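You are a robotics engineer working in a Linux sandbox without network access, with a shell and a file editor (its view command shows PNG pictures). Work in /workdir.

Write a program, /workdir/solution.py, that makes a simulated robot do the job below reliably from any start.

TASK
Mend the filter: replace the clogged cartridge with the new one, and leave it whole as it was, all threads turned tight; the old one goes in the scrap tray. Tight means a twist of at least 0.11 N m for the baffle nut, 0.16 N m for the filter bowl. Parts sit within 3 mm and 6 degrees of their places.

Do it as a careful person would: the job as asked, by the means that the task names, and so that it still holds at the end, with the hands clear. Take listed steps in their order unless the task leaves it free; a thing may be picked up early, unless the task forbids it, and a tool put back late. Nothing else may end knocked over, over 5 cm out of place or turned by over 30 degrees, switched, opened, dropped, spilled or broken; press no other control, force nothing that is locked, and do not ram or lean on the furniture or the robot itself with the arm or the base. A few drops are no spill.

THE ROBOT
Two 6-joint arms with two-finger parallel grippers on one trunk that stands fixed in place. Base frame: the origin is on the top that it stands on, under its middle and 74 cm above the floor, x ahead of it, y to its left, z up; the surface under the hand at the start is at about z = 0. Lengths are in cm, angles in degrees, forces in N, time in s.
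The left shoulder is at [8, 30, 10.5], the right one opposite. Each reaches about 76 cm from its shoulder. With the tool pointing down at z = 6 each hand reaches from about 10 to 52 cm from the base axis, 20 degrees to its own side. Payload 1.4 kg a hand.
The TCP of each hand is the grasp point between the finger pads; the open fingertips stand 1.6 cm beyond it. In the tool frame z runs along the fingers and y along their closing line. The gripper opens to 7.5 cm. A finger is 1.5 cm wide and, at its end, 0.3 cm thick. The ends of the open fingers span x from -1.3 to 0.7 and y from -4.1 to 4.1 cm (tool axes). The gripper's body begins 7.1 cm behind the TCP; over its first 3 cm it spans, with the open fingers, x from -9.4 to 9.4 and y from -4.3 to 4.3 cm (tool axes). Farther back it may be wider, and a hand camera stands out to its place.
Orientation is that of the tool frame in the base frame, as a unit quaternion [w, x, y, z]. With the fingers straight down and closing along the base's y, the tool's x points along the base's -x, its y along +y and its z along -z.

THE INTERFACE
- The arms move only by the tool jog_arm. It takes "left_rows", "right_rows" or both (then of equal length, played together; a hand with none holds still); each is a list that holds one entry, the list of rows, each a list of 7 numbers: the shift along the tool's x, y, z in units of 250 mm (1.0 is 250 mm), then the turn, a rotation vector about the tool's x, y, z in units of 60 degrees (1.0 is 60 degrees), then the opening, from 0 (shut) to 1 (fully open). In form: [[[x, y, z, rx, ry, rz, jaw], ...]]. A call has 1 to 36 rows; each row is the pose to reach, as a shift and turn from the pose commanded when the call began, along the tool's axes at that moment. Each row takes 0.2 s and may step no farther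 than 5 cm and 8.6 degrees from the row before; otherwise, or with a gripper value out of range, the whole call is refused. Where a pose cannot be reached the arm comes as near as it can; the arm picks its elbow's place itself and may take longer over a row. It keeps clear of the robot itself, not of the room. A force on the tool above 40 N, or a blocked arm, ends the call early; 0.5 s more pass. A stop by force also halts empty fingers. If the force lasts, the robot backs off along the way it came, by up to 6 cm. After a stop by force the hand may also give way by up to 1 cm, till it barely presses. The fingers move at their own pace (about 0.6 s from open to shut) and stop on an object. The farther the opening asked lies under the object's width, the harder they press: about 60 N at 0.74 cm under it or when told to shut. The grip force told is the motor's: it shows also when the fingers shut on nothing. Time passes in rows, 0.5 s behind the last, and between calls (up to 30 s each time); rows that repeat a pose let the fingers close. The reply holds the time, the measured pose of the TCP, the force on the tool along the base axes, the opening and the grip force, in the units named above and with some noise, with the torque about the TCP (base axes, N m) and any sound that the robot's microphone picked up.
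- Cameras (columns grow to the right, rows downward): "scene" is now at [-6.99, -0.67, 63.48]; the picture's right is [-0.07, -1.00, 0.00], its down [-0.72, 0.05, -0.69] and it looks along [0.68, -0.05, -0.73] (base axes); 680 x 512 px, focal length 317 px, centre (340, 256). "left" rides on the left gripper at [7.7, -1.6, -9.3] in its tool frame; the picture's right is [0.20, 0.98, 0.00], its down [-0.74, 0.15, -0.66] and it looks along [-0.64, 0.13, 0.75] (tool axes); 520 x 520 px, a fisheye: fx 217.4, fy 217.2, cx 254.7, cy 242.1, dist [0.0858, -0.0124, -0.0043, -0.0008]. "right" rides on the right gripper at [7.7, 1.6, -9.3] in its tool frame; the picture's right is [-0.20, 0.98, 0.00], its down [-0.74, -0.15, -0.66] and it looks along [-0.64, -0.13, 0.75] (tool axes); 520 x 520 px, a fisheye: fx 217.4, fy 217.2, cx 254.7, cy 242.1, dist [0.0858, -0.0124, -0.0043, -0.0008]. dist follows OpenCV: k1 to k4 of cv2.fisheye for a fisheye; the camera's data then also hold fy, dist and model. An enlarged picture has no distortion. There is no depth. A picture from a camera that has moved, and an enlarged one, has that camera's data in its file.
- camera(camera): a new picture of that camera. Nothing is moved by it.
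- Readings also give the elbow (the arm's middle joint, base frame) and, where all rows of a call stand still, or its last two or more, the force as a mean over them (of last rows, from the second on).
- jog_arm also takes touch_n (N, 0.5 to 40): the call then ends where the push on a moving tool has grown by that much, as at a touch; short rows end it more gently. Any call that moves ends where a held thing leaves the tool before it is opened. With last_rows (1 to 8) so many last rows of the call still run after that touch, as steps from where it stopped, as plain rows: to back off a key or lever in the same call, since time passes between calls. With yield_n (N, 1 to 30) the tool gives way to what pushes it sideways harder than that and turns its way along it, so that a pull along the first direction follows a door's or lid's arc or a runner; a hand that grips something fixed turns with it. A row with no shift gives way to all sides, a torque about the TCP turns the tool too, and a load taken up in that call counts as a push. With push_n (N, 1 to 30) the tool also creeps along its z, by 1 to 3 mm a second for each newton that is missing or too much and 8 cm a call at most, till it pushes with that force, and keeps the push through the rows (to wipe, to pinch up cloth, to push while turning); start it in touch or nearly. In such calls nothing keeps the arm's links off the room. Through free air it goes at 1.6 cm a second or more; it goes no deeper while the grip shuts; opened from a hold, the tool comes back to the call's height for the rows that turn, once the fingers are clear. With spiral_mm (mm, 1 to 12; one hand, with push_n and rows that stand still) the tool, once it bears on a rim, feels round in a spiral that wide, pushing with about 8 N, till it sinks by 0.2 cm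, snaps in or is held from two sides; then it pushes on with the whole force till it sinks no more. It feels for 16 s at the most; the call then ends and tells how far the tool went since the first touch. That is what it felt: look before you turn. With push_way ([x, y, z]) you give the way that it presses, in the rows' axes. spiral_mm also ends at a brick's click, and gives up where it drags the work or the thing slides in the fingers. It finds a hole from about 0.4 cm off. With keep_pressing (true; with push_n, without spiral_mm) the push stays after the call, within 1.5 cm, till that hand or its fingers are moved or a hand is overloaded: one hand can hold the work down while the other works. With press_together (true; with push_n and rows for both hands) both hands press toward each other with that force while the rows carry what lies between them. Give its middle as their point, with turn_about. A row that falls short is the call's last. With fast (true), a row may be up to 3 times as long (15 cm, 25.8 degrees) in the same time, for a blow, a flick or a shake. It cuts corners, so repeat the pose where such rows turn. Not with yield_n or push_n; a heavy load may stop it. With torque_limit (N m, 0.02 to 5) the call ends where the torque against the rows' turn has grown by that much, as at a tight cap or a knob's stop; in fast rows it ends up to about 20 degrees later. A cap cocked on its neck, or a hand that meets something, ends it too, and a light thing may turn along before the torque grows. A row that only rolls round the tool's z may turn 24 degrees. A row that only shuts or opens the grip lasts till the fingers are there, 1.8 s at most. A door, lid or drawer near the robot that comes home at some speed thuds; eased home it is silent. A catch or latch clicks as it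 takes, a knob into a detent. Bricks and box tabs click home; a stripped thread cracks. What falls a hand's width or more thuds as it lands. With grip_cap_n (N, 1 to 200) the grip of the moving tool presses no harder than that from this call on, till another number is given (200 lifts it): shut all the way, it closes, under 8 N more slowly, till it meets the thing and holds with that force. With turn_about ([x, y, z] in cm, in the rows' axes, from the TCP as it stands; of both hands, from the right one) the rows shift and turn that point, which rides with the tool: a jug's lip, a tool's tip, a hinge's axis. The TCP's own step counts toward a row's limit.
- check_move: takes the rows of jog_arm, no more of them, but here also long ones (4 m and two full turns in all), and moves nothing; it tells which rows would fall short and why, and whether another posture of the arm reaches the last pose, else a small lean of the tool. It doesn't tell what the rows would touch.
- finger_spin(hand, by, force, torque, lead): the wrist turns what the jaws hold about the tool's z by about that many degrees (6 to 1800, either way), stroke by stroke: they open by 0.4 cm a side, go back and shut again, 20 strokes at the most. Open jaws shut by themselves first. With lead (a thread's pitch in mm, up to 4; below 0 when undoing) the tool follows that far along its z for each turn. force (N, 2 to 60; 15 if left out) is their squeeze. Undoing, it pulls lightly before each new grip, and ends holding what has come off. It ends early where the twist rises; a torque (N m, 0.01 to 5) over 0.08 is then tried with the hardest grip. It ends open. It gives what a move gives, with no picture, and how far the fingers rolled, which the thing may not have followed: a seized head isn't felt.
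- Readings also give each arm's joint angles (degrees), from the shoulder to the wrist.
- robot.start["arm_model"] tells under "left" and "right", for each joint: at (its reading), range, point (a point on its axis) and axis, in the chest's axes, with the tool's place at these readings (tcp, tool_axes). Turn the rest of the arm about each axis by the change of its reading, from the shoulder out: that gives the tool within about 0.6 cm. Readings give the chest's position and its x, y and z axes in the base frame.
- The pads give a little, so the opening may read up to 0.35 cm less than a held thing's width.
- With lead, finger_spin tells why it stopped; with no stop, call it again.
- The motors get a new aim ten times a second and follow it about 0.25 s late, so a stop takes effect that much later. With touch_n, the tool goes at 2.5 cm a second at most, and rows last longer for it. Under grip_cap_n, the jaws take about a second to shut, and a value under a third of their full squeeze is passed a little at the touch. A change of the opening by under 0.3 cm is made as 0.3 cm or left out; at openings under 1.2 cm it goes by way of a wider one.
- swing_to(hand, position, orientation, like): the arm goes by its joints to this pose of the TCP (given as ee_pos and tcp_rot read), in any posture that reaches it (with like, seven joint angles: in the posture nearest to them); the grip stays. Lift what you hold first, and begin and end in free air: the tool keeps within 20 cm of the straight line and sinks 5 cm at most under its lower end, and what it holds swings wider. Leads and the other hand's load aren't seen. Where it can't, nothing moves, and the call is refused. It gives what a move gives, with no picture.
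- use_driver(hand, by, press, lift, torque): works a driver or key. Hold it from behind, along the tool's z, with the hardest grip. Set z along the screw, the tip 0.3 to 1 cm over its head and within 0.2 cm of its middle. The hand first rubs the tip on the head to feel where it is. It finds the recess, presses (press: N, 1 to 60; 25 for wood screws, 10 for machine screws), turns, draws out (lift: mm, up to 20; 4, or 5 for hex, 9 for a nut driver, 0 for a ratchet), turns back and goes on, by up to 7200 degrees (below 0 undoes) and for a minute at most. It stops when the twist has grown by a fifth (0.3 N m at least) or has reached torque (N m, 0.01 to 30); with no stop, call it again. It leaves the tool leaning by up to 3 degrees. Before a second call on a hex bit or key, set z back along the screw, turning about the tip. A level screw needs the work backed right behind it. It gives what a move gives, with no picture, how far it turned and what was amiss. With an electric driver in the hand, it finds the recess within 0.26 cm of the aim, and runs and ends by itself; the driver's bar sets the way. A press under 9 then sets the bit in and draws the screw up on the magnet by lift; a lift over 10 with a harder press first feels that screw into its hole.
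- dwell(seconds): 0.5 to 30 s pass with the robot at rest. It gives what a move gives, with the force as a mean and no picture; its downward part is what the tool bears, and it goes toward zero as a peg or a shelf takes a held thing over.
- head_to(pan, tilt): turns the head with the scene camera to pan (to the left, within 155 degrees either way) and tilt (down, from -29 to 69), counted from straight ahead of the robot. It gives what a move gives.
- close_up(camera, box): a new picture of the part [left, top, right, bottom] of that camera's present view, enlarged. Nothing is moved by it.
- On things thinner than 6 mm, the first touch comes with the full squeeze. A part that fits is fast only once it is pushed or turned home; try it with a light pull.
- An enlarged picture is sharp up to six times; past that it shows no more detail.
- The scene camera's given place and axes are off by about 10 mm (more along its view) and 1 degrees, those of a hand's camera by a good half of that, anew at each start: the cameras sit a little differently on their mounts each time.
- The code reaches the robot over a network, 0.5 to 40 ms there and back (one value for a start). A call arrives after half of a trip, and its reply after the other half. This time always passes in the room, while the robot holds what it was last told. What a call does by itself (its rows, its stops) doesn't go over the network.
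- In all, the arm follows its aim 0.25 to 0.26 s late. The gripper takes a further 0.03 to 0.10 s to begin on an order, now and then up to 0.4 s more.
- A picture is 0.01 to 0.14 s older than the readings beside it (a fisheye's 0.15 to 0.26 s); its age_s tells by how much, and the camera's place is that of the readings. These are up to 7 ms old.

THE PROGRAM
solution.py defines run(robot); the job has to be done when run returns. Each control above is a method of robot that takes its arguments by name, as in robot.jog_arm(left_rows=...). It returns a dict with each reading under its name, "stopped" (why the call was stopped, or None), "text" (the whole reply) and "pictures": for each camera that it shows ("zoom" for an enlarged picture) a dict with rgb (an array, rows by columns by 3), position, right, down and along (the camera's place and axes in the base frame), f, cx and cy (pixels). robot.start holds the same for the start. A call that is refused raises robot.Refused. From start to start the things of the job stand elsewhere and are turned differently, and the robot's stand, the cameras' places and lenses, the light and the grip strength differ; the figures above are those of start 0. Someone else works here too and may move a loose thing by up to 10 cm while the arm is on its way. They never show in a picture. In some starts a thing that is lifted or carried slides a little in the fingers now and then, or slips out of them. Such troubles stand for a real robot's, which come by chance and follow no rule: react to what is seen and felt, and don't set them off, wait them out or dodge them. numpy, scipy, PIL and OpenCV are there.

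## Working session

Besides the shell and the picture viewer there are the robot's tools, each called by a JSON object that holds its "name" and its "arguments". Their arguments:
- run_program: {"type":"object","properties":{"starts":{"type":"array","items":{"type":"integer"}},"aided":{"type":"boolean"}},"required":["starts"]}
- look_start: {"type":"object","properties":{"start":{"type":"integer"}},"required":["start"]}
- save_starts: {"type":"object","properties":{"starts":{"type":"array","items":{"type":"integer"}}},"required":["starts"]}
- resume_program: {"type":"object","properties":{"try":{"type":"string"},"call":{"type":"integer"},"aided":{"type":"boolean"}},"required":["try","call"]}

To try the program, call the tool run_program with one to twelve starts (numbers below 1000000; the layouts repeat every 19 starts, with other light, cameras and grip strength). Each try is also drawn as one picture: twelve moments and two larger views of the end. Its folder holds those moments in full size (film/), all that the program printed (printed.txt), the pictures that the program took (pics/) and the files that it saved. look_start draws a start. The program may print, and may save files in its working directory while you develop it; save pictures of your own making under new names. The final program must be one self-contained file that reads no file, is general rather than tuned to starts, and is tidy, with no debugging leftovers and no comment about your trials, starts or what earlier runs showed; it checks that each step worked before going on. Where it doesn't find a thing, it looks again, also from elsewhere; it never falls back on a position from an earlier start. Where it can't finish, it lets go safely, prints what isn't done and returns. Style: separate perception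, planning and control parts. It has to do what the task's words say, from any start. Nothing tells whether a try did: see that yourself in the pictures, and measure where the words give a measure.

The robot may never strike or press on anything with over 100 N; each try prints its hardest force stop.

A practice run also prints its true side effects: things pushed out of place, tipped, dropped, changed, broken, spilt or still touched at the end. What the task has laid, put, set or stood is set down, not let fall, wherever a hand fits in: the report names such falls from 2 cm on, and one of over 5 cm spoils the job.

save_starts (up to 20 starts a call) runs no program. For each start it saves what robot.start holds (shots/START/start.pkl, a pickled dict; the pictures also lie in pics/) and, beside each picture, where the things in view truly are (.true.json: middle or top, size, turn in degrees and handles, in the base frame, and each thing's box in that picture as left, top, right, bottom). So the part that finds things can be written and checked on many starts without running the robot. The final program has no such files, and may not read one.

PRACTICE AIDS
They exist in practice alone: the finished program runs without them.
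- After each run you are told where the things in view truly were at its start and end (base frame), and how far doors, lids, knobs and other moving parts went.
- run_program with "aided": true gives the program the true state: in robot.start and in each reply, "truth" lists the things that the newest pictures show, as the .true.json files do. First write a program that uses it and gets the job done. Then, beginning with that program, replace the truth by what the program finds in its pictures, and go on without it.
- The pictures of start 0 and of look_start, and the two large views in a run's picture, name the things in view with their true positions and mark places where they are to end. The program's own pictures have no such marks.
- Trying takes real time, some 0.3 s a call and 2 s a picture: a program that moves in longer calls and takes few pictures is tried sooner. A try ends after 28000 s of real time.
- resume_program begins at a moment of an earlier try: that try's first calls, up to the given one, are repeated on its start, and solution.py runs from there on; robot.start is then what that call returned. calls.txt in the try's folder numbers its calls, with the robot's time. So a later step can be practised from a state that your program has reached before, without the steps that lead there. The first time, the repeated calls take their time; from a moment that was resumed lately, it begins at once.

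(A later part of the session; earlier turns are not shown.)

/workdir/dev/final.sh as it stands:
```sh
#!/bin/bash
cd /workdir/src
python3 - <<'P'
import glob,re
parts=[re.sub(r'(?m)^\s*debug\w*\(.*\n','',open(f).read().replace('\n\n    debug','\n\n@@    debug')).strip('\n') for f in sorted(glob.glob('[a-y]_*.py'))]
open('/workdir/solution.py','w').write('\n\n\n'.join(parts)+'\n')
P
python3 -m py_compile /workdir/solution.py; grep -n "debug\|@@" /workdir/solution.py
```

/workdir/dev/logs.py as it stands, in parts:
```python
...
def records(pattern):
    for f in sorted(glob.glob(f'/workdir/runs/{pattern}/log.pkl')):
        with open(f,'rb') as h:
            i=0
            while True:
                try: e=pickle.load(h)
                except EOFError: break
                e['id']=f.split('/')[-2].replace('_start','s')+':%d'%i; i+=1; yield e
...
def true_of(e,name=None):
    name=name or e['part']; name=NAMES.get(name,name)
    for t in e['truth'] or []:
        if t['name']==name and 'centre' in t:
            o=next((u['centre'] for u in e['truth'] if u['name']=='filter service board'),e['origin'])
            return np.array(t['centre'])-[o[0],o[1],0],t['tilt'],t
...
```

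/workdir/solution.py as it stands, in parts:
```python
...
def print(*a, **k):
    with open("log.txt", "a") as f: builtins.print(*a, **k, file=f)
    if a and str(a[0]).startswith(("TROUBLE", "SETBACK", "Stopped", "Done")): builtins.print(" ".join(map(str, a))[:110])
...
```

```bash
cd /workdir; for d in runs/03[2456]*; do n=$(grep -c "SEAT bowl guard" $d/log.txt); if [ $n -gt 2 ]; then echo "== $d"; grep "SEAT bowl guard" $d/log.txt | head -8 | cut -c1-120; fi; done; sed -n '/STEP put_on bowl guard/,$p' runs/036_start63/log.txt | cut -c1-200 | sed -n 14,60p
```

```text
== runs/032_start20
  SEAT bowl guard [0. 0.] at [ 0.02 -0.06] above rest 6.05 ERR [ 0.05  0.06 -0.05] y-90.0 t0
  SEAT bowl guard [-0.15 -0.  ] at [-0.07 -0.01] above rest 6.05 ERR [ 0.03  0.07 -0.05] y-89.0 t0
  SEAT bowl guard [0.15 0.  ] at [0.12 0.03] above rest 0.02 ERR [ 0.09  0.02 -0.08] y-90.0 t1
== runs/032_start33
  SEAT bowl guard [0. 0.] at [-0.05 -0.04] above rest 6.13 ERR [-0.06  0.12  0.03] y-89.0 t0
  SEAT bowl guard [-0.15  0.  ] at [-0.22  0.07] above rest 6.08 ERR [-0.04  0.08 -0.02] y-89.0 t1
  SEAT bowl guard [ 0.15 -0.  ] at [0.11 0.01] above rest 0.11 ERR [-0.02  0.05  0.01] y-88.0 t1
== runs/034_start23
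  SEAT bowl guard [0. 0.] at [-0.09 -0.04] above rest 6.86 ERR [-0.09  0.02  0.66] y-90.0 t3
  SEAT bowl guard [-0.15  0.  ] at [-0.11 -0.05] above rest 0.79 ERR [-0.12  0.04  0.59] y-90.0 t2
  SEAT bowl guard [ 0.15 -0.  ] at [0.07 0.05] above rest 0.72 ERR [0.09 0.08 0.62] y-90.0 t1
  SEAT bowl guard [-0.08 -0.13] at [-0.04 -0.13] above rest 0.70 ERR [-0.04  0.04  0.59] y-90.0 t2
  SEAT bowl guard [-0.07  0.13] at [-0.02  0.1 ] above rest 0.71 ERR [0.05 0.09 0.61] y-90.0 t1
  SEAT bowl guard [ 0.07 -0.13] at [ 0.04 -0.01] above rest 0.74 ERR [0.03 0.05 0.64] y-90.0 t1
  SEAT bowl guard [0.08 0.13] at [0.11 0.07] above rest 0.74 ERR [0.03 0.09 0.64] y-90.0 t0
  SEAT bowl guard [-0.22 -0.13] at [-0.09 -0.07] above rest 0.75 ERR [-0.03  0.02  0.65] y-90.0 t1
== runs/035_start60
  SEAT bowl guard [0. 0.] at [ 0.07 -0.03] above rest 6.17 ERR [0.01 0.11 0.07] y-88.0 t1
  SEAT bowl guard [-0.15  0.  ] at [-0.13  0.07] above rest 6.19 ERR [0.05 0.24 0.09] y-88.0 t0
  SEAT bowl guard [ 0.15 -0.  ] at [0.09 0.04] above rest 6.20 ERR [-0.    0.16  0.1 ] y-88.0 t1
  SEAT bowl guard [0. 0.] at [0.1  0.07] above rest 6.21 ERR [0.   0.19 0.11] y-88.0 t1
  SEAT bowl guard [-0.15  0.  ] at [-0.07  0.05] above rest 6.22 ERR [0.06 0.22 0.12] y-88.0 t1
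  SEAT bowl guard [ 0.15 -0.  ] at [ 0.11 -0.02] above rest 0.23 ERR [0.07 0.11 0.03] y-87.0 t2
== runs/036_start63
  SEAT bowl guard [0. 0.] at [-0.   -0.02] above rest 6.12 ERR [-0.02  0.1   0.02] y-90.0 t0
  SEAT bowl guard [-0.15  0.  ] at [-0.16 -0.01] above rest 6.16 ERR [-0.04  0.11  0.06] y-90.0 t0
  SEAT bowl guard [ 0.15 -0.  ] at [0.08 0.  ] above rest 6.17 ERR [-0.02  0.16  0.07] y-90.0 t0
  SEAT bowl guard [0. 0.] at [ 0.   -0.06] above rest 0.14 ERR [-0.05  0.06  0.04] y-90.0 t0
== runs/036_start69
  SEAT bowl guard [0. 0.] at [0.03 0.06] above rest 6.05 ERR [ 0.04  0.05 -0.05] y-90.0 t0
  SEAT bowl guard [-0.15  0.  ] at [0.01 0.03] above rest 6.07 ERR [-0.   -0.07 -0.03] y-90.0 t0
  SEAT bowl guard [ 0.15 -0.  ] at [0.19 0.03] above rest 0.07 ERR [ 0.17 -0.06 -0.03] y-90.0 t0
  fix l [0.00 0.11 0.07|-0.0 0.1 0.1] sd 0.27
  HOLD bowl guard 0.01 score 0.61 expected ERR [-0.04  0.14  0.15] y-89.0 t0
   l t1170 4 [-0.15 0.06 19.17 y-43 l28 s-0] lag [0.02 -0.11 -0.11|0.1 0.1 -0.3] F 2 -2 1.4 Tz 0.0 w 4.96 28  IN ERR [-0.08  0.09  0.19] y-90.0 t0
  fix l [0.08 0.11 -0.01|-0.0 0.0 0.1] sd 0.26
  HOLD bowl guard 0.01 score 0.64 expected ERR [-0.01  0.15  0.17] y-90.0 t0
   l t1171 1 [-0.23 0.20 19.18 y-43 l28 s-0] lag [-0.04 0.04 0.04|-0.1 0.0 0.2] F 3 -2 1.8 Tz -0.03 w 4.96 28  IN ERR [0.05 0.13 0.1 ] y-90.0 t0
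   l t1172 1 [-0.18 0.14 19.22 y-43 l28 s0] lag [0.00 -0.02 0.07|-0.0 -0.3 -0.4] F -1 1 -1.2 Tz 0.0 w 4.96 28  IN ERR [0.01 0.07 0.14] y-90.0 t0
   l t1174 1 [-0.17 0.12 19.12 y-43 l28 s0] lag [0.02 -0.05 -0.03|0.1 -0.0 -0.0] F -1 1 -0.9 Tz 0.02 w 4.96 28  IN ERR [0.02 0.15 0.14] y-90.0 t0
   l t1175 1 [-0.13 0.15 19.14 y-43 l28 s-0] lag [0.05 -0.01 0.00|0.1 -0.0 0.1] F -0 0 -1.5 Tz 0.0 w 4.96 28  IN ERR [0.05 0.18 0.17] y-90.0 t0
   l t1177 17 [-0.23 0.17 15.82 y-43 l28 s-0] lag [-0.05 0.02 5.12|-0.1 -0.1 -0.1] F -1 2 -1.0 Tz -0.01 w 4.96 28 stopped in row 9 (left hand): TOUCH IN ERR [0.06 0.1  0.14] y-90.0 t0
   l t1179 3 [-0.24 0.16 15.74 y-43 l28 s-0] lag [-0.01 -0.01 0.07|0.1 0.1 0.0] F -0 0 3.0 Tz 0.03 w 4.96 28  IN ERR [0.04 0.09 0.06] y-90.0 t0
   l t1180 3 [-0.20 0.17 15.70 y-43 l28 s-0] lag [0.02 -0.00 0.17|-0.0 -0.0 -0.0] F 0 -0 7.5 Tz 0.06 w 4.96 27  IN ERR [-0.02  0.1   0.02] y-90.0 t0
  SEAT bowl guard [0. 0.] at [-0.   -0.02] above rest 6.12 ERR [-0.02  0.1   0.02] y-90.0 t0
   l t1182 2 [-0.11 0.13 15.92 y-43 l28 s-0] lag [0.10 -0.03 -0.28|-0.0 -0.0 0.0] F -1 0 -1.2 Tz -0.02 w 4.96 28  IN ERR [0.08 0.16 0.04] y-90.0 t0
   l t1183 1 [-0.33 0.27 15.90 y-43 l28 s-0] lag [-0.04 0.00 -0.02|-0.1 -0.0 -0.0] F 2 -2 0.9 Tz 0.01 w 4.96 28  IN ERR [0.05 0.1  0.12] y-90.0 t0
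   l t1184 11 [-0.30 0.28 15.78 y-43 l28 s0] lag [-0.01 0.03 5.09|0.1 -0.5 -0.0] F -2 1 -1.0 Tz 0.01 w 4.96 28 stopped in row 3 (left hand): TOUCH IN ERR [-0.    0.01  0.11] y-89.0 t1
   l t1185 3 [-0.33 0.28 15.73 y-43 l28 s0] lag [-0.03 0.00 0.09|-0.2 0.2 -0.1] F 1 -1 4.4 Tz 0.0 w 4.96 28  IN ERR [-0.04  0.11  0.06] y-90.0 t0
  SEAT bowl guard [-0.15  0.  ] at [-0.16 -0.01] above rest 6.16 ERR [-0.04  0.11  0.06] y-90.0 t0
   l t1187 2 [-0.39 0.34 16.02 y-43 l28 s0] lag [-0.06 0.06 -0.22|0.2 0.1 0.1] F -2 2 -1.6 Tz 0.01 w 4.96 28  IN ERR [-0.01  0.07  0.04] y-90.0 t0
   l t1188 1 [-0.06 0.08 16.03 y-43 l28 s-0] lag [0.02 0.02 0.01|0.1 0.0 -0.0] F -3 2 -2.3 Tz 0.03 w 4.96 28  IN ERR [0.02 0.22 0.05] y-90.0 t0
   l t1189 11 [-0.13 0.18 15.80 y-43 l28 s-0] lag [-0.05 0.14 5.09|0.3 0.2 -0.0] F -2 1 -1.7 Tz -0.02 w 4.96 28 stopped in row 3 (left hand): TOUCH IN ERR [0.05 0.12 0.12] y-90.0 t0
   l t1190 3 [-0.09 0.13 15.75 y-43 l28 s-0] lag [0.04 -0.05 0.10|-0.4 0.2 -0.0] F -0 0 5.5 Tz 0.0 w 4.96 28  IN ERR [-0.02  0.16  0.07] y-90.0 t0
  SEAT bowl guard [ 0.15 -0.  ] at [0.08 0.  ] above rest 6.17 ERR [-0.02  0.16  0.07] y-90.0 t0
   l t1192 2 [-0.03 0.01 16.08 y-43 l28 s-0] lag [0.06 -0.12 -0.17|-0.1 0.0 -0.1] F -2 2 -2.0 Tz 0.03 w 4.96 28  IN ERR [0.04 0.13 0.1 ] y-90.0 t0
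   l t1194 4 [-0.18 0.09 19.26 y-43 l28 s-0] lag [-0.00 -0.07 -0.02|-0.2 -0.1 -0.0] F -1 1 -1.2 Tz 0.02 w 4.96 28  IN ERR [0.   0.02 0.08] y-90.0 t0
  fix l [0.02 0.08 0.05|-0.0 0.2 -0.0] sd 0.26
  HOLD bowl guard 0.01 score 0.64 expected ERR [-0.03  0.03  0.1 ] y-90.0 t0
   l t1195 1 [-0.15 0.17 19.43 y-42 l28 s-0] lag [0.03 0.01 0.15|0.1 0.1 0.4] F -3 2 -2.8 Tz -0.01 w 4.96 28  IN ERR [0.03 0.11 0.16] y-89.0 t0
   l t1196 1 [-0.19 0.23 19.18 y-43 l28 s-0] lag [-0.01 0.07 -0.11|0.3 0.3 -0.1] F 1 -2 1.0 Tz 0.0 w 4.96 28  IN ERR [-0.02  0.17  0.1 ] y-90.0 t1
   l t1197 1 [-0.24 0.15 19.17 y-43 l28 s0] lag [-0.06 -0.02 -0.10|0.1 -0.2 -0.1] F 1 -1 0.3 Tz -0.02 w 4.96 28  IN ERR [-0.05  0.09  0.1 ] y-90.0 t0
   l t1198 1 [-0.16 0.22 19.30 y-43 l28 s-0] lag [0.02 0.05 0.02|-0.1 -0.1 0.3] F 0 0 -0.9 Tz 0.01 w 4.96 28  IN ERR [0.03 0.15 0.13] y-89.0 t0
   l t1203 18 [-0.23 0.14 10.79 y-43 l28 s-0] lag [-0.05 -0.03 0.11|0.0 -0.0 -0.1] F 1 -1 0.7 Tz 0.0 w 4.96 28  IN ERR [-0.05  0.07  0.11] y-90.0 t0
   l t1204 3 [-0.23 0.13 10.72 y-43 l28 s-0] lag [-0.00 -0.01 0.08|-0.0 0.1 -0.2] F -0 -0 0.4 Tz 0.02 w 4.96 28  IN ERR [-0.05  0.06  0.05] y-90.0 t0
   l t1206 3 [-0.28 0.13 10.60 y-43 l28 s-0] lag [-0.07 -0.01 0.11|-0.0 0.1 -0.2] F 0 -0 0.6 Tz -0.01 w 4.96 28  IN ERR [-0.11  0.06  0.13] y-90.0 t0
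   l t1208 3 [-0.24 0.09 10.38 y-43 l28 s-0] lag [-0.02 -0.06 0.03|-0.0 0.1 -0.2] F 1 -0 0.4 Tz 0.0 w 4.96 27  IN ERR [-0.06  0.02  0.11] y-90.0 t0
   l t1209 3 [-0.26 0.12 10.26 y-43 l28 s-0] lag [-0.05 -0.03 0.05|-0.0 0.1 -0.2] F 0 -0 0.4 Tz 0.04 w 4.96 28  IN ERR [-0.09  0.05  0.09] y-90.0 t0
   l t1211 3 [-0.26 0.15 10.04 y-43 l28 s-0] lag [-0.05 0.00 -0.03|-0.0 0.1 -0.2] F -0 0 0.1 Tz 0.02 w 4.96 28  IN ERR [0.01 0.08 0.07] y-90.0 t0
   l t1212 3 [-0.25 0.13 9.97 y-43 l28 s0] lag [-0.05 -0.02 0.05|0.0 -0.1 -0.3] F -1 0 0.1 Tz 0.01 w 4.96 27  IN ERR [-0.07  0.07  0.1 ] y-90.0 t0
   l t1214 3 [-0.22 0.16 9.85 y-43 l28 s0] lag [-0.02 0.01 0.07|0.0 -0.1 -0.2] F -1 0 1.1 Tz -0.01 w 4.96 28  IN ERR [-0.04  0.09  0.07] y-90.0 t0
   l t1215 3 [-0.24 0.11 9.74 y-43 l28 s0] lag [-0.04 -0.04 0.10|0.0 -0.1 -0.3] F 1 -0 3.9 Tz -0.01 w 4.96 28  IN ERR [-0.06  0.05  0.06] y-90.0 t0
   l t1217 3 [-0.23 0.12 9.72 y-43 l28 s0] lag [-0.04 -0.03 0.23|-0.0 -0.2 -0.2] F 1 -1 6.7 Tz 0.02 w 4.96 27  IN ERR [-0.05  0.06  0.04] y-90.0 t0
  SEAT bowl guard [0. 0.] at [ 0.   -0.06] above rest 0.14 ERR [-0.05  0.06  0.04] y-90.0 t0
   l t1218 1 [-0.18 0.18 9.72 y-43 l28 s-0] lag [0.01 0.03 0.23|-0.3 -0.1 -0.2] F -1 0 6.3 Tz 0.0 w 4.96 57  IN ERR [-0.    0.1   0.04] y-90.0 t0
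   l t1219 1 [-0.27 0.09 9.66 y-43 l28 s-0] lag [0.20 -0.37 0.29|-0.7 -0.7 -0.1] F -2 2 7.1 Tz 0.02 w 4.96 57  IN ERR [-0.09  0.02 -0.02] y-90.0 t0
   l t1220 1 [-0.30 0.11 9.62 y-43 l28 s-0] lag [0.36 -0.53 0.53|-1.1 -1.2 -0.1] F -1 2 11.7 Tz 0.01 w 4.96 56  IN ERR [-0.13  0.04 -0.06] y-90.0 t0
   l t1221 1 [-0.25 0.18 9.56 y-43 l28 s-0] lag [0.60 -0.65 0.73|-1.7 -1.9 0.0] F -1 1 15.0 Tz -0.01 w 4.96 57  IN ERR [-0.07  0.11 -0.12] y-90.0 t0
   l t1222 1 [-0.35 0.18 9.42 y-43 l28 s-0] lag [0.70 -0.85 0.87|-2.1 -2.0 -0.1] F -3 4 15.8 Tz 0.01 w 4.96 57 heard: snap !heard: snap IN ERR [-0.19  0.12 -0.15] y-90.0 t0
```

```bash
cd /workdir; dev/final.sh; wc solution.py; awk 'length>120{print FILENAME": "FNR": "length}' solution.py; python3 - <<'E'
import re,ast
s=open('/workdir/solution.py').read()
print([m.start() for m in re.finditer(r'\n\n\n\n',s)], re.findall(r'(?m)^.*[ \t]$',s))
t=ast.parse(s)
names={n.id for n in ast.walk(t) if isinstance(n,ast.Name) and isinstance(n.ctx,ast.Load)}|{n.attr for n in ast.walk(t) if isinstance(n,ast.Attribute) and isinstance(n.ctx,ast.Load)}
for n in ast.walk(t):
    if isinstance(n,(ast.FunctionDef,ast.ClassDef)) and n.name not in names and not n.name.startswith('__'): print('unused def',n.name)
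    if isinstance(n,(ast.Import,ast.ImportFrom)):
        for a in n.names:
            if (a.asname or a.name) not in names: print('unused import',a.name)
    if isinstance(n,ast.Attribute) and isinstance(n.ctx,ast.Store) and n.attr not in names: print('unused attr',n.attr)
for n in t.body:
    if isinstance(n,ast.Assign):
        for x in n.targets:
            if x.id not in names: print('unused const',x.id)
for f in ast.walk(t):
    if isinstance(f,ast.FunctionDef):
        st={n.id for n in ast.walk(f) if isinstance(n,ast.Name) and isinstance(n.ctx,ast.Store)}|{a.arg for a in f.args.args}; ld={n.id for n in ast.walk(f) if isinstance(n,ast.Name) and isinstance(n.ctx,ast.Load)}
        if st-ld-{'_','self'}: print('unused local',f.name,st-ld-{'_','self'})
E
```

```text
 1652  8880 75923 solution.py
solution.py: 540: 124
solution.py: 693: 122
solution.py: 1011: 121
[] []
unused def run
```

{"name": "run_program", "arguments": {"starts": [110,111,112,113,114,115,116,117,118,119,120,121]}}

```text
start 110: the program ran to its end; ended at 1283 s after 654 calls; force stops 0; side effects: none; picture: runs/037_start110/film.png
truly, at the start (base frame, cm): cartridge middle [36.1, 15.0, 2.5], turned 38.0 degrees; baffle nut middle [34.0, 4.0, 9.0], turned -90.0 degrees; filter bowl middle [34.0, 4.0, 9.0], turned -90.0 degrees; bowl guard middle [34.0, 4.0, 7.9], turned -90.0 degrees; clogged cartridge middle [34.0, 4.0, 6.6], turned -90.0 degrees; scrap tray top [38.5, -13.5, 1.2], turned -90.0 degrees; scrap tray middle [38.5, -13.5, 2.2], turned -90.0 degrees; yellow cloth middle [26.6, -43.0, 1.7], its own corners [[36.7, -40.4, 0.8], [34.6, -48.5, 0.1], [21.4, -46.5, 0.1], [21.7, -32.9, 0.1]], 29% lying open; grey t-shirt middle [30.7, 51.7, 4.4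], its own corners (two of the hem, then the upper outer ends) [[31.6, 42.3, 0.4], [28.8, 52.7, 0.2], [43.6, 43.6, 1.2], [24.8, 44.8, 0.1]], the middle of its top edge [34.0, 62.7, 0.4], 12% lying open; filter head middle [34.0, 4.0, 5.2], turned -90.0 degrees; filter service board middle [34.0, 4.0, 1.0], turned -90.0 degrees; filter leaflet middle [58.6, 1.4, 13.3], turned -94.0 degrees
truly, at the end (base frame, cm): cartridge middle [34.0, 3.9, 6.6], turned -35.0 degrees; baffle nut middle [34.0, 3.9, 9.0], turned 84.0 degrees; filter bowl middle [34.0, 3.9, 9.0], turned 76.0 degrees; bowl guard middle [34.0, 3.9, 7.9], turned -89.0 degrees; clogged cartridge middle [38.4, -13.7, 2.9], turned -143.0 degrees; scrap tray top [38.5, -13.5, 1.2], turned -90.0 degrees; yellow cloth middle [26.6, -43.0, 1.7], its own corners [[36.7, -40.4, 0.8], [34.6, -48.5, 0.1], [21.4, -46.5, 0.1], [21.7, -32.9, 0.1]], 29% lying open; grey t-shirt middle [30.7, 51.7, 4.4], its own corners (two of the hem, then the upper outer ends) [[31.6, 42.3, 0.4], [28.8, 52.7, 0.2], [43.6, 43.6, 1.2], [24.8, 44.8, 0.1]], the middle of its top edge [34.0, 62.7, 0.4], 12% lying open; scrap tray middle [38.5, -13.5, 2.2], turned -90.0 degrees; filter head middle [34.0, 3.9, 5.2], turned -90.0 degrees; filter service board middle [34.0, 4.0, 1.0], turned -90.0 degrees
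Done: the filter is mended.

start 111: the program ran to its end; ended at 1212 s after 581 calls; force stops 0; side effects: none; picture: runs/037_start111/film.png
truly, at the start (base frame, cm): cartridge middle [26.8, 18.2, 2.5], turned -9.0 degrees; baffle nut middle [29.0, 4.0, 9.0], turned -90.0 degrees; filter bowl middle [29.0, 4.0, 9.0], turned -90.0 degrees; bowl guard middle [29.0, 4.0, 7.9], turned -90.0 degrees; scrap tray top [33.5, -13.5, 1.2], turned -90.0 degrees; scrap tray middle [33.5, -13.5, 2.2], turned -90.0 degrees; yellow cloth middle [21.6, -43.0, 1.7], its own corners [[31.7, -40.4, 0.8], [29.6, -48.5, 0.1], [16.4, -46.5, 0.1], [16.7, -32.9, 0.1]], 29% lying open; filter leaflet middle [55.2, 7.5, 13.3], turned -86.0 degrees; grey t-shirt middle [25.7, 51.7, 4.4], its own corners (two of the hem, then the upper outer ends) [[26.6, 42.3, 0.4], [23.8, 52.7, 0.2], [38.6, 43.6, 1.2], [19.8, 44.8, 0.1]], the middle of its top edge [29.0, 62.7, 0.4], 12% lying open; filter head middle [29.0, 4.0, 5.2], turned -90.0 degrees; filter service board middle [29.0, 4.0, 1.0], turned -90.0 degrees
truly, at the end (base frame, cm): cartridge middle [29.0, 3.9, 6.6], turned 44.0 degrees; baffle nut middle [29.0, 4.0, 9.0], turned 77.0 degrees; filter bowl middle [29.0, 4.0, 9.0], turned 87.0 degrees; bowl guard middle [29.0, 4.0, 7.9], turned -89.0 degrees; clogged cartridge middle [33.4, -13.6, 2.9], turned -144.0 degrees; scrap tray top [33.5, -13.5, 1.2], turned -90.0 degrees; yellow cloth middle [21.6, -43.0, 1.7], its own corners [[31.7, -40.4, 0.8], [29.6, -48.5, 0.1], [16.4, -46.5, 0.1], [16.7, -32.9, 0.1]], 29% lying open; grey t-shirt middle [25.7, 51.7, 4.4], its own corners (two of the hem, then the upper outer ends) [[26.6, 42.3, 0.4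], [23.8, 52.7, 0.2], [38.6, 43.6, 1.2], [19.8, 44.8, 0.1]], the middle of its top edge [29.0, 62.7, 0.4], 12% lying open; scrap tray middle [33.5, -13.5, 2.2], turned -90.0 degrees; filter head middle [29.0, 4.0, 5.2], turned -91.0 degrees; filter service board middle [29.0, 4.0, 1.0], turned -90.0 degrees; filter leaflet middle [55.2, 7.5, 13.3], turned -86.0 degrees
Done: the filter is mended.

start 112: the program ran to its end; ended at 1248 s after 614 calls; force stops 0; side effects: none; picture: runs/037_start112/film.png
truly, at the start (base frame, cm): cartridge middle [33.9, 24.3, 2.5], turned -145.0 degrees; baffle nut middle [29.0, 14.0, 9.0], turned -90.0 degrees; filter bowl middle [29.0, 14.0, 9.0], turned -90.0 degrees; bowl guard middle [29.0, 14.0, 7.9], turned -90.0 degrees; clogged cartridge middle [29.0, 14.0, 6.6], turned -90.0 degrees; scrap tray top [33.5, -3.5, 1.2], turned -90.0 degrees; filter leaflet middle [55.3, 15.8, 13.3], turned -84.0 degrees; filter head middle [29.0, 14.0, 5.2], turned -90.0 degrees; yellow cloth middle [21.6, -33.0, 1.7], its own corners [[31.7, -30.4, 0.8], [29.6, -38.5, 0.1], [16.4, -36.5, 0.1], [16.7, -22.9, 0.1]], 29% lying open; filter service board middle [29.0, 14.0, 1.0], turned -90.0 degrees; scrap tray middle [33.5, -3.5, 2.2], turned -90.0 degrees; grey t-shirt middle [25.7, 61.7, 4.4], its own corners (two of the hem, then the upper outer ends) [[26.6, 52.3, 0.4], [23.8, 62.7, 0.2], [38.6, 53.6, 1.2], [19.8, 54.8, 0.1]], the middle of its top edge [29.0, 72.7, 0.4], 12% lying open
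truly, at the end (base frame, cm): cartridge middle [29.0, 13.9, 6.6], turned -170.0 degrees; baffle nut middle [29.0, 14.0, 9.0], turned 82.0 degrees; filter bowl middle [29.0, 14.0, 9.0], turned 84.0 degrees; bowl guard middle [29.0, 14.0, 7.9], turned -87.0 degrees; clogged cartridge middle [34.4, -3.5, 2.9], turned -67.0 degrees; scrap tray top [33.5, -3.5, 1.2], turned -90.0 degrees; yellow cloth middle [21.6, -33.0, 1.7], its own corners [[31.7, -30.4, 0.8], [29.6, -38.5, 0.1], [16.4, -36.5, 0.1], [16.7, -22.9, 0.1]], 29% lying open; grey t-shirt middle [25.7, 61.7, 4.4], its own corners (two of the hem, then the upper outer ends) [[26.6, 52.3, 0.4], [23.8, 62.7, 0.2], [38.6, 53.6, 1.2], [19.8, 54.8, 0.1]], the middle of its top edge [29.0, 72.7, 0.4], 12% lying open; filter head middle [29.0, 14.0, 5.2], turned -91.0 degrees; filter service board middle [29.0, 14.0, 1.0], turned -90.0 degrees; filter leaflet middle [55.3, 15.8, 13.3], turned -84.0 degrees; scrap tray middle [33.5, -3.5, 2.2], turned -90.0 degrees
Done: the filter is mended.

start 113: the program ran to its end; ended at 1241 s after 604 calls; force stops 0; side effects: none; picture: runs/037_start113/film.png
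truly, at the start (base frame, cm): cartridge middle [30.7, 18.1, 2.5], turned 152.0 degrees; baffle nut middle [34.0, 4.0, 9.0], turned -90.0 degrees; filter bowl middle [34.0, 4.0, 9.0], turned -90.0 degrees; bowl guard middle [34.0, 4.0, 7.9], turned -90.0 degrees; scrap tray top [38.5, -13.5, 1.2], turned -90.0 degrees; scrap tray middle [38.5, -13.5, 2.2], turned -90.0 degrees; yellow cloth middle [26.6, -43.0, 1.7], its own corners [[36.7, -40.4, 0.8], [34.6, -48.5, 0.1], [21.4, -46.5, 0.1], [21.7, -32.9, 0.1]], 29% lying open; grey t-shirt middle [30.7, 51.7, 4.4], its own corners (two of the hem, then the upper outer ends) [[31.6, 42.3, 0.4], [28.8, 52.7, 0.2], [43.6, 43.6, 1.2], [24.8, 44.8, 0.1]], the middle of its top edge [34.0, 62.7, 0.4], 12% lying open; filter leaflet middle [58.3, 9.3, 13.3], turned -90.0 degrees; filter head middle [34.0, 4.0, 5.2], turned -90.0 degrees; filter service board middle [34.0, 4.0, 1.0], turned -90.0 degrees
truly, at the end (base frame, cm): cartridge middle [34.1, 3.9, 6.6], turned 139.0 degrees; baffle nut middle [34.0, 3.9, 9.1], turned 101.0 degrees; filter bowl middle [34.0, 3.9, 9.0], turned 78.0 degrees; bowl guard middle [34.0, 3.9, 7.9], turned -89.0 degrees; clogged cartridge middle [38.5, -13.6, 2.9], turned -129.0 degrees; scrap tray top [38.5, -13.5, 1.2], turned -90.0 degrees; yellow cloth middle [26.6, -43.0, 1.7], its own corners [[36.7, -40.4, 0.8], [34.6, -48.5, 0.1], [21.4, -46.5, 0.1], [21.7, -32.9, 0.1]], 29% lying open; grey t-shirt middle [30.7, 51.7, 4.4], its own corners (two of the hem, then the upper outer ends) [[31.6, 42.3, 0.4], [28.8, 52.7, 0.2], [43.6, 43.6, 1.2], [24.8, 44.8, 0.1]], the middle of its top edge [34.0, 62.7, 0.4], 12% lying open; scrap tray middle [38.5, -13.5, 2.2], turned -90.0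 degrees; filter head middle [34.0, 3.9, 5.2], turned -90.0 degrees; filter service board middle [34.0, 4.0, 1.0], turned -90.0 degrees; filter leaflet middle [58.3, 9.3, 13.3], turned -90.0 degrees
Done: the filter is mended.

start 114: the program ran to its end; ended at 1329 s after 659 calls; force stops 0; side effects: none; picture: runs/037_start114/film.png
truly, at the start (base frame, cm): cartridge middle [31.7, -8.8, 2.5], turned -68.0 degrees; baffle nut middle [34.0, -1.0, 9.0], turned -90.0 degrees; filter bowl middle [34.0, -1.0, 9.0], turned -90.0 degrees; bowl guard middle [34.0, -1.0, 7.9], turned -90.0 degrees; scrap tray top [37.8, 9.0, 1.2], turned 4.0 degrees; grey t-shirt middle [30.7, 46.7, 4.4], its own corners (two of the hem, then the upper outer ends) [[31.6, 37.3, 0.4], [28.8, 47.7, 0.2], [43.6, 38.6, 1.2], [24.8, 39.8, 0.1]], the middle of its top edge [34.0, 57.7, 0.4], 12% lying open; scrap tray middle [37.8, 9.0, 2.2], turned 4.0 degrees; yellow cloth middle [26.6, -48.0, 1.7], its own corners [[36.7, -45.4, 0.8], [34.6, -53.5, 0.1], [21.4, -51.5, 0.1], [21.7, -37.9, 0.1]], 29% lying open; filter head middle [34.0, -1.0, 5.2], turned -90.0 degrees; filter leaflet middle [58.8, -4.7, 13.3], turned -90.0 degrees; filter service board middle [34.0, -1.0, 1.0], turned -90.0 degrees
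truly, at the end (base frame, cm): cartridge middle [34.0, -1.1, 6.6], turned -89.0 degrees; baffle nut middle [34.0, -1.1, 9.0], turned 76.0 degrees; filter bowl middle [34.0, -1.1, 9.0], turned 59.0 degrees; bowl guard middle [34.0, -1.1, 7.9], turned -89.0 degrees; clogged cartridge middle [37.8, 9.1, 2.9], turned -104.0 degrees; scrap tray top [37.8, 8.9, 1.2], turned 4.0 degrees; grey t-shirt middle [30.7, 46.7, 4.4], its own corners (two of the hem, then the upper outer ends) [[31.6, 37.3, 0.4], [28.8, 47.7, 0.2], [43.6, 38.6, 1.2], [24.8, 39.8, 0.1]], the middle of its top edge [34.0, 57.7, 0.4], 12% lying open; yellow cloth middle [26.6, -48.0, 1.7], its own corners [[36.7, -45.4, 0.8], [34.6, -53.5, 0.1], [21.4, -51.5, 0.1], [21.7, -37.9, 0.1]], 29% lying open; scrap tray middle [37.8, 8.9, 2.2], turned 4.0 degrees; filter head middle [34.0, -1.1, 5.2], turned -90.0 degrees; filter service board middle [34.0, -1.1, 1.0], turned -90.0 degrees; folded grey t-shirt middle [15.4, 73.1, 2.9], turned -89.0 degrees; folded grey t-shirt middle [15.9, 73.7, 1.0], turned -91.0 degrees
Done: the filter is mended.

start 115: the program ran to its end; ended at 1227 s after 589 calls; force stops 0; side effects: none; picture: runs/037_start115/film.png
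truly, at the start (base frame, cm): cartridge middle [29.5, 12.0, 2.5], turned -21.0 degrees; baffle nut middle [29.0, 4.0, 9.0], turned -90.0 degrees; filter bowl middle [29.0, 4.0, 9.0], turned -90.0 degrees; bowl guard middle [29.0, 4.0, 7.9], turned -90.0 degrees; scrap tray top [33.5, -13.5, 1.2], turned -90.0 degrees; scrap tray middle [33.5, -13.5, 2.2], turned -90.0 degrees; yellow cloth middle [21.6, -43.0, 1.7], its own corners [[31.7, -40.4, 0.8], [29.6, -48.5, 0.1], [16.4, -46.5, 0.1], [16.7, -32.9, 0.1]], 29% lying open; filter leaflet middle [53.1, 6.9, 13.3], turned -87.0 degrees; grey t-shirt middle [25.7, 51.7, 4.4], its own corners (two of the hem, then the upper outer ends) [[26.6, 42.3, 0.4], [23.8, 52.7, 0.2], [38.6, 43.6, 1.2], [19.8, 44.8, 0.1]], the middle of its top edge [29.0, 62.7, 0.4], 12% lying open; filter head middle [29.0, 4.0, 5.2], turned -90.0 degrees; filter service board middle [29.0, 4.0, 1.0], turned -90.0 degrees
truly, at the end (base frame, cm): cartridge middle [29.1, 3.9, 6.6], turned 27.0 degrees; baffle nut middle [29.0, 3.9, 9.0], turned 81.0 degrees; filter bowl middle [29.0, 3.9, 9.0], turned 87.0 degrees; bowl guard middle [29.0, 3.9, 7.9], turned -91.0 degrees; clogged cartridge middle [33.4, -13.7, 2.9], turned -129.0 degrees; scrap tray top [33.5, -13.5, 1.2], turned -90.0 degrees; yellow cloth middle [21.6, -43.0, 1.7], its own corners [[31.7, -40.4, 0.8], [29.6, -48.5, 0.1], [16.4, -46.5, 0.1], [16.7, -32.9, 0.1]], 29% lying open; grey t-shirt middle [25.7, 51.7, 4.4], its own corners (two of the hem, then the upper outer ends) [[26.6, 42.3, 0.4], [23.8, 52.7, 0.2], [38.6, 43.6, 1.2], [19.8, 44.8, 0.1]], the middle of its top edge [29.0, 62.7, 0.4], 12% lying open; scrap tray middle [33.5, -13.5, 2.2], turned -90.0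 degrees; filter head middle [29.0, 3.9, 5.2], turned -91.0 degrees; filter service board middle [29.0, 4.0, 1.0], turned -90.0 degrees; filter leaflet middle [53.1, 6.9, 13.3], turned -87.0 degrees
Done: the filter is mended.

start 116: the program ran to its end; ended at 1223 s after 601 calls; force stops 0; side effects: none; picture: runs/037_start116/film.png
truly, at the start (base frame, cm): cartridge middle [40.6, 22.6, 2.5], turned -75.0 degrees; baffle nut middle [34.0, 14.0, 9.0], turned -90.0 degrees; filter bowl middle [34.0, 14.0, 9.0], turned -90.0 degrees; bowl guard middle [34.0, 14.0, 7.9], turned -90.0 degrees; clogged cartridge middle [34.0, 14.0, 6.6], turned -90.0 degrees; scrap tray top [38.5, -3.5, 1.2], turned -90.0 degrees; yellow cloth middle [26.6, -33.0, 1.7], its own corners [[36.7, -30.4, 0.8], [34.6, -38.5, 0.1], [21.4, -36.5, 0.1], [21.7, -22.9, 0.1]], 29% lying open; filter head middle [34.0, 14.0, 5.2], turned -90.0 degrees; filter service board middle [34.0, 14.0, 1.0], turned -90.0 degrees; scrap tray middle [38.5, -3.5, 2.2], turned -90.0 degrees; filter leaflet middle [60.6, 9.4, 13.3], turned -91.0 degrees; grey t-shirt middle [30.7, 61.7, 4.4], its own corners (two of the hem, then the upper outer ends) [[31.6, 52.3, 0.4], [28.8, 62.7, 0.2], [43.6, 53.6, 1.2], [24.8, 54.8, 0.1]], the middle of its top edge [34.0, 72.7, 0.4], 12% lying open
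truly, at the end (base frame, cm): cartridge middle [34.1, 13.9, 6.6], turned -105.0 degrees; baffle nut middle [34.0, 13.9, 9.0], turned 77.0 degrees; filter bowl middle [34.0, 13.9, 9.0], turned 58.0 degrees; bowl guard middle [34.0, 13.9, 7.9], turned -89.0 degrees; clogged cartridge middle [38.4, -3.6, 2.9], turned -69.0 degrees; scrap tray top [38.5, -3.5, 1.2], turned -90.0 degrees; yellow cloth middle [26.6, -33.0, 1.7], its own corners [[36.7, -30.4, 0.8], [34.6, -38.5, 0.1], [21.4, -36.5, 0.1], [21.7, -22.9, 0.1]], 29% lying open; filter head middle [34.0, 13.9, 5.2], turned -90.0 degrees; filter service board middle [34.0, 14.0, 1.0], turned -90.0 degrees; grey t-shirt middle [30.7, 61.7, 4.4], its own corners (two of the hem, then the upper outer ends) [[31.6, 52.3, 0.4], [28.8, 62.7, 0.2], [43.6, 53.6, 1.2], [24.8, 54.8, 0.1]], the middle of its top edge [34.0, 72.7, 0.4], 12% lying open; filter leaflet middle [60.6, 9.4, 13.3], turned -91.0 degrees; scrap tray middle [38.5, -3.5, 2.2], turned -90.0 degrees
Done: the filter is mended.

start 117: the program ran to its end; ended at 1305 s after 663 calls; force stops 0; side effects: none; picture: runs/037_start117/film.png
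truly, at the start (base frame, cm): cartridge middle [36.1, 12.8, 2.5], turned -68.0 degrees; baffle nut middle [34.0, 4.0, 9.0], turned -90.0 degrees; filter bowl middle [34.0, 4.0, 9.0], turned -90.0 degrees; bowl guard middle [34.0, 4.0, 7.9], turned -90.0 degrees; scrap tray top [38.5, -13.5, 1.2], turned -90.0 degrees; scrap tray middle [38.5, -13.5, 2.2], turned -90.0 degrees; yellow cloth middle [26.6, -43.0, 1.7], its own corners [[36.7, -40.4, 0.8], [34.6, -48.5, 0.1], [21.4, -46.5, 0.1], [21.7, -32.9, 0.1]], 29% lying open; grey t-shirt middle [30.7, 51.7, 4.4], its own corners (two of the hem, then the upper outer ends) [[31.6, 42.3, 0.4], [28.8, 52.7, 0.2], [43.6, 43.6, 1.2], [24.8, 44.8, 0.1]], the middle of its top edge [34.0, 62.7, 0.4], 12% lying open; filter head middle [34.0, 4.0, 5.2], turned -90.0 degrees; filter service board middle [34.0, 4.0, 1.0], turned -90.0 degrees; filter leaflet middle [60.2, -1.9, 13.3], turned -95.0 degrees
truly, at the end (base frame, cm): cartridge middle [34.1, 3.9, 6.6], turned -7.0 degrees; baffle nut middle [34.0, 4.0, 9.0], turned 71.0 degrees; filter bowl middle [34.0, 4.0, 9.0], turned 90.0 degrees; bowl guard middle [34.0, 4.0, 7.9], turned -89.0 degrees; clogged cartridge middle [38.3, -13.5, 2.9], turned -142.0 degrees; scrap tray top [38.5, -13.5, 1.2], turned -90.0 degrees; yellow cloth middle [26.6, -43.0, 1.7], its own corners [[36.7, -40.4, 0.8], [34.6, -48.5, 0.1], [21.4, -46.5, 0.1], [21.7, -32.9, 0.1]], 29% lying open; grey t-shirt middle [30.7, 51.7, 4.4], its own corners (two of the hem, then the upper outer ends) [[31.6, 42.3, 0.4], [28.8, 52.7, 0.2], [43.6, 43.6, 1.2], [24.8, 44.8, 0.1]], the middle of its top edge [34.0, 62.7, 0.4], 12% lying open; scrap tray middle [38.5, -13.5, 2.2], turned -90.0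 degrees; filter head middle [34.0, 4.0, 5.2], turned -91.0 degrees; filter service board middle [34.0, 4.0, 1.0], turned -90.0 degrees
Done: the filter is mended.

start 118: the program ran to its end; ended at 1233 s after 598 calls; force stops 0; side effects: none; picture: runs/037_start118/film.png
truly, at the start (base frame, cm): cartridge middle [29.8, 14.2, 2.5], turned -107.0 degrees; baffle nut middle [34.0, -1.0, 9.0], turned -90.0 degrees; filter bowl middle [34.0, -1.0, 9.0], turned -90.0 degrees; bowl guard middle [34.0, -1.0, 7.9], turned -90.0 degrees; scrap tray top [38.5, -18.5, 1.2], turned -90.0 degrees; scrap tray middle [38.5, -18.5, 2.2], turned -90.0 degrees; grey t-shirt middle [30.7, 46.7, 4.4], its own corners (two of the hem, then the upper outer ends) [[31.6, 37.3, 0.4], [28.8, 47.7, 0.2], [43.6, 38.6, 1.2], [24.8, 39.8, 0.1]], the middle of its top edge [34.0, 57.7, 0.4], 12% lying open; yellow cloth middle [26.6, -48.0, 1.7], its own corners [[36.7, -45.4, 0.8], [34.6, -53.5, 0.1], [21.4, -51.5, 0.1], [21.7, -37.9, 0.1]], 29% lying open; filter leaflet middle [60.0, -6.9, 13.3], turned -86.0 degrees; filter head middle [34.0, -1.0, 5.2], turned -90.0 degrees; filter service board middle [34.0, -1.0, 1.0], turned -90.0 degrees
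truly, at the end (base frame, cm): cartridge middle [34.0, -1.0, 6.6], turned -120.0 degrees; baffle nut middle [34.0, -1.1, 9.0], turned 80.0 degrees; filter bowl middle [34.0, -1.1, 9.0], turned 87.0 degrees; bowl guard middle [34.0, -1.1, 7.9], turned -89.0 degrees; clogged cartridge middle [38.4, -18.7, 2.9], turned -131.0 degrees; scrap tray top [38.5, -18.5, 1.2], turned -90.0 degrees; grey t-shirt middle [30.7, 46.7, 4.4], its own corners (two of the hem, then the upper outer ends) [[31.6, 37.3, 0.4], [28.8, 47.7, 0.2], [43.6, 38.6, 1.2], [24.8, 39.8, 0.1]], the middle of its top edge [34.0, 57.7, 0.4], 12% lying open; yellow cloth middle [26.6, -48.0, 1.7], its own corners [[36.7, -45.4, 0.8], [34.6, -53.5, 0.1], [21.4, -51.5, 0.1], [21.7, -37.9, 0.1]], 29% lying open; scrap tray middle [38.5, -18.5, 2.2], turned -90.0 degrees; filter head middle [34.0, -1.1, 5.2], turned -91.0 degrees; filter service board middle [34.0, -1.0, 1.0], turned -90.0 degrees; folded grey t-shirt middle [15.4, 73.1, 2.9], turned -89.0 degrees; filter leaflet middle [60.0, -6.9, 13.3], turned -86.0 degrees; folded grey t-shirt middle [15.9, 73.7, 1.0], turned -91.0 degrees
Done: the filter is mended.

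start 119: the program ran to its end; ended at 1182 s after 589 calls; force stops 0; side effects: none; picture: runs/037_start119/film.png
truly, at the start (base frame, cm): cartridge middle [30.3, 26.2, 2.5], turned 45.0 degrees; baffle nut middle [34.0, 14.0, 9.0], turned -90.0 degrees; filter bowl middle [34.0, 14.0, 9.0], turned -90.0 degrees; bowl guard middle [34.0, 14.0, 7.9], turned -90.0 degrees; clogged cartridge middle [34.0, 14.0, 6.6], turned -90.0 degrees; scrap tray top [38.5, -3.5, 1.2], turned -90.0 degrees; yellow cloth middle [26.6, -33.0, 1.7], its own corners [[36.7, -30.4, 0.8], [34.6, -38.5, 0.1], [21.4, -36.5, 0.1], [21.7, -22.9, 0.1]], 29% lying open; filter head middle [34.0, 14.0, 5.2], turned -90.0 degrees; filter service board middle [34.0, 14.0, 1.0], turned -90.0 degrees; filter leaflet middle [58.2, 7.7, 13.3], turned -93.0 degrees; scrap tray middle [38.5, -3.5, 2.2], turned -90.0 degrees; grey t-shirt middle [30.7, 61.7, 4.4], its own corners (two of the hem, then the upper outer ends) [[31.6, 52.3, 0.4], [28.8, 62.7, 0.2], [43.6, 53.6, 1.2], [24.8, 54.8, 0.1]], the middle of its top edge [34.0, 72.7, 0.4], 12% lying open
truly, at the end (base frame, cm): cartridge middle [34.1, 14.0, 6.6], turned 36.0 degrees; baffle nut middle [34.0, 14.0, 9.0], turned 76.0 degrees; filter bowl middle [34.0, 14.0, 9.0], turned 84.0 degrees; bowl guard middle [34.0, 14.0, 7.9], turned -87.0 degrees; clogged cartridge middle [39.5, -3.5, 2.9], turned -60.0 degrees; scrap tray top [38.5, -3.5, 1.2], turned -90.0 degrees; yellow cloth middle [26.6, -33.0, 1.7], its own corners [[36.7, -30.4, 0.8], [34.6, -38.5, 0.1], [21.4, -36.5, 0.1], [21.7, -22.9, 0.1]], 29% lying open; grey t-shirt middle [30.7, 61.7, 4.4], its own corners (two of the hem, then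 the upper outer ends) [[31.6, 52.3, 0.4], [28.8, 62.7, 0.2], [43.6, 53.6, 1.2], [24.8, 54.8, 0.1]], the middle of its top edge [34.0, 72.7, 0.4], 12% lying open; filter head middle [34.0, 14.0, 5.2], turned -91.0 degrees; filter service board middle [34.0, 14.0, 1.0], turned -90.0 degrees; scrap tray middle [38.5, -3.5, 2.2], turned -90.0 degrees; filter leaflet middle [58.2, 7.7, 13.3], turned -93.0 degrees
Done: the filter is mended.

start 120: the program ran to its end; ended at 1210 s after 586 calls; force stops 0; side effects: none; picture: runs/037_start120/film.png
truly, at the start (base frame, cm): cartridge middle [36.8, 20.2, 2.5], turned -144.0 degrees; baffle nut middle [34.0, 4.0, 9.0], turned -90.0 degrees; filter bowl middle [34.0, 4.0, 9.0], turned -90.0 degrees; bowl guard middle [34.0, 4.0, 7.9], turned -90.0 degrees; clogged cartridge middle [34.0, 4.0, 6.6], turned -90.0 degrees; scrap tray top [38.5, -13.5, 1.2], turned -90.0 degrees; scrap tray middle [38.5, -13.5, 2.2], turned -90.0 degrees; yellow cloth middle [26.6, -43.0, 1.7], its own corners [[36.7, -40.4, 0.8], [34.6, -48.5, 0.1], [21.4, -46.5, 0.1], [21.7, -32.9, 0.1]], 29% lying open; grey t-shirt middle [30.7, 51.7, 4.4], its own corners (two of the hem, then the upper outer ends) [[31.6, 42.3, 0.4], [28.8, 52.7, 0.2], [43.6, 43.6, 1.2], [24.8, 44.8, 0.1]], the middle of its top edge [34.0, 62.7, 0.4], 12% lying open; filter head middle [34.0, 4.0, 5.2], turned -90.0 degrees; filter service board middle [34.0, 4.0, 1.0], turned -90.0 degrees; filter leaflet middle [56.6, -0.9, 13.3], turned -89.0 degrees
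truly, at the end (base frame, cm): cartridge middle [34.1, 4.0, 6.6], turned -170.0 degrees; baffle nut middle [34.0, 4.0, 9.0], turned 82.0 degrees; filter bowl middle [34.0, 4.0, 9.0], turned 91.0 degrees; bowl guard middle [34.0, 4.0, 7.9], turned -89.0 degrees; clogged cartridge middle [38.6, -13.5, 2.9], turned -128.0 degrees; scrap tray top [38.5, -13.5, 1.2], turned -90.0 degrees; yellow cloth middle [26.6, -43.0, 1.7], its own corners [[36.7, -40.4, 0.8], [34.6, -48.5, 0.1], [21.4, -46.5, 0.1], [21.7, -32.9, 0.1]], 29% lying open; grey t-shirt middle [30.7, 51.7, 4.4], its own corners (two of the hem, then the upper outer ends) [[31.6, 42.3, 0.4], [28.8, 52.7, 0.2], [43.6, 43.6, 1.2], [24.8, 44.8, 0.1]], the middle of its top edge [34.0, 62.7, 0.4], 12% lying open; scrap tray middle [38.5, -13.5, 2.2], turned -90.0 degrees; filter head middle [34.0, 4.0, 5.2], turned -91.0 degrees; filter service board middle [34.0, 4.0, 1.0], turned -90.0 degrees
Done: the filter is mended.

start 121: the program ran to its end; ended at 1222 s after 596 calls; force stops 0; side effects: none; picture: runs/037_start121/film.png
truly, at the start (base frame, cm): cartridge middle [26.5, 16.0, 2.5], turned 137.0 degrees; baffle nut middle [29.0, 4.0, 9.0], turned -90.0 degrees; filter bowl middle [29.0, 4.0, 9.0], turned -90.0 degrees; bowl guard middle [29.0, 4.0, 7.9], turned -90.0 degrees; scrap tray top [33.5, -13.5, 1.2], turned -90.0 degrees; scrap tray middle [33.5, -13.5, 2.2], turned -90.0 degrees; yellow cloth middle [21.6, -43.0, 1.7], its own corners [[31.7, -40.4, 0.8], [29.6, -48.5, 0.1], [16.4, -46.5, 0.1], [16.7, -32.9, 0.1]], 29% lying open; filter leaflet middle [51.5, -4.9, 13.3], turned -90.0 degrees; grey t-shirt middle [25.7, 51.7, 4.4], its own corners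 (two of the hem, then the upper outer ends) [[26.6, 42.3, 0.4], [23.8, 52.7, 0.2], [38.6, 43.6, 1.2], [19.8, 44.8, 0.1]], the middle of its top edge [29.0, 62.7, 0.4], 12% lying open; filter head middle [29.0, 4.0, 5.2], turned -90.0 degrees; filter service board middle [29.0, 4.0, 1.0], turned -90.0 degrees
truly, at the end (base frame, cm): cartridge middle [29.0, 3.9, 6.6], turned 122.0 degrees; baffle nut middle [29.0, 3.9, 9.0], turned 81.0 degrees; filter bowl middle [29.0, 3.9, 9.0], turned 93.0 degrees; bowl guard middle [29.0, 3.9, 7.9], turned -77.0 degrees; clogged cartridge middle [33.5, -13.7, 2.9], turned -131.0 degrees; scrap tray top [33.5, -13.5, 1.2], turned -90.0 degrees; grey t-shirt middle [25.7, 51.7, 4.4], its own corners (two of the hem, then the upper outer ends) [[26.6, 42.3, 0.4], [23.8, 52.7, 0.2], [38.6, 43.6, 1.2], [19.8, 44.8, 0.1]], the middle of its top edge [29.0, 62.7, 0.4], 12% lying open; yellow cloth middle [21.6, -43.0, 1.7], its own corners [[31.7, -40.4, 0.8], [29.6, -48.5, 0.1], [16.4, -46.5, 0.1], [16.7, -32.9, 0.1]], 29% lying open; scrap tray middle [33.5, -13.5, 2.2], turned -90.0 degrees; filter head middle [29.0, 3.9, 5.2], turned -91.0 degrees; filter service board middle [29.0, 4.0, 1.0], turned -90.0 degrees; filter leaflet middle [51.5, -4.9, 13.3], turned -90.0 degrees
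Done: the filter is mended.
```

```bash
cd /workdir; cp solution.py dev/solution_v6_final.py; cp -r src src_v6; grep -ho "heard: [a-z]*" runs/03[2-6]*/log.txt | sort | uniq -c; cat dev/exp_drop.py; cd dev; python3 - <<'E'
from logs import *
n=0
for e in records('033*'):
    if e['name']=='dropped':
        t=true_of(e)
        if t and t[1]>10: print(e['id'],e['part'],e['dist'] is None,t[0],{k:v for k,v in t[2].items() if k not in('name','centre','box')})
E
```

```text
    232 heard: pop
     86 heard: snap
     24 heard: thud


def run(robot):
    job = Job(robot)
    debug_begin(job)
    chance = np.random.default_rng(int(abs(robot.start["left_ee_pos"][0] * 1e4 + robot.start["right_ee_pos"][1] * 1e2)))
    def drop(hand):
        part = hand.load
        if part is NEW:
            goal = holding(hand.hold, 17 * UP + (0, 5 * np.sign(hand.foot()[1]), -4), hand.arm.heading(np.zeros(3)))
        else:
            foot = job.planner.tray_spot() if part is OLD else job.planner.parking_spot(hand.side, part, hand.hold)
            goal = holding(hand.hold, foot + (HOVER + part.slack) * UP, job.planner.best_yaw(hand.side, part, hand.hold, foot)[1])
        path = job.scene.route(hand.shape(), hand.pose(), goal)
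        k = int(chance.uniform(0.3 if part is not NEW else 0, 1) * (len(path) - 1)) + 1
        hand.move(*path[:k])
        print("DROP", part.name, "from", hand.foot().round(1))
        hand.load = None
        hand.opening = opening_for(part)
        hand.move(*(path[k:k + 2] or [hand.pose()]))
        job.link.call("dwell", seconds=3)
        hand.move(raised(hand.pose(), 5))
        record("dropped", job, hand.look(), part=part.name)
        for n, view in enumerate(job.lookouts()):
            record("dropped", job, view, part=part.name)
            t = true_thing(part.name)
            if t and n in (0, 3):
                print("LANDED", part.name, t[0].round(1), t[1]["yaw"], t[1]["tilt"], "t%.0f" % job.link.readings["t"])
                job.scene.places[part] = pose(t[0] * (1, 1, 0) + BOARD_TOP * UP)
            if n == 3:
                break
    job.set_down = drop
    try:
        job.prepare()
        hand, hold = job.reach_for(NEW, None)
        hand.grasp(NEW, job.scene.places[NEW])
        job.lift(hand)
        drop(hand)
        for part in (GUARD, BOWL, NUT):
            job.persist(job.take_off, part)
    except Trouble as trouble:
        debug_trouble(job, trouble, "TROUBLE")Traceback (most recent call last):
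  File "<stdin>", line 3, in <module>
  File "/workdir/dev/logs.py", line 11, in records
    try: e=pickle.load(h)
           ^^^^^^
NameError: name 'pickle' is not defined. Did you forget to import 'pickle'?
```

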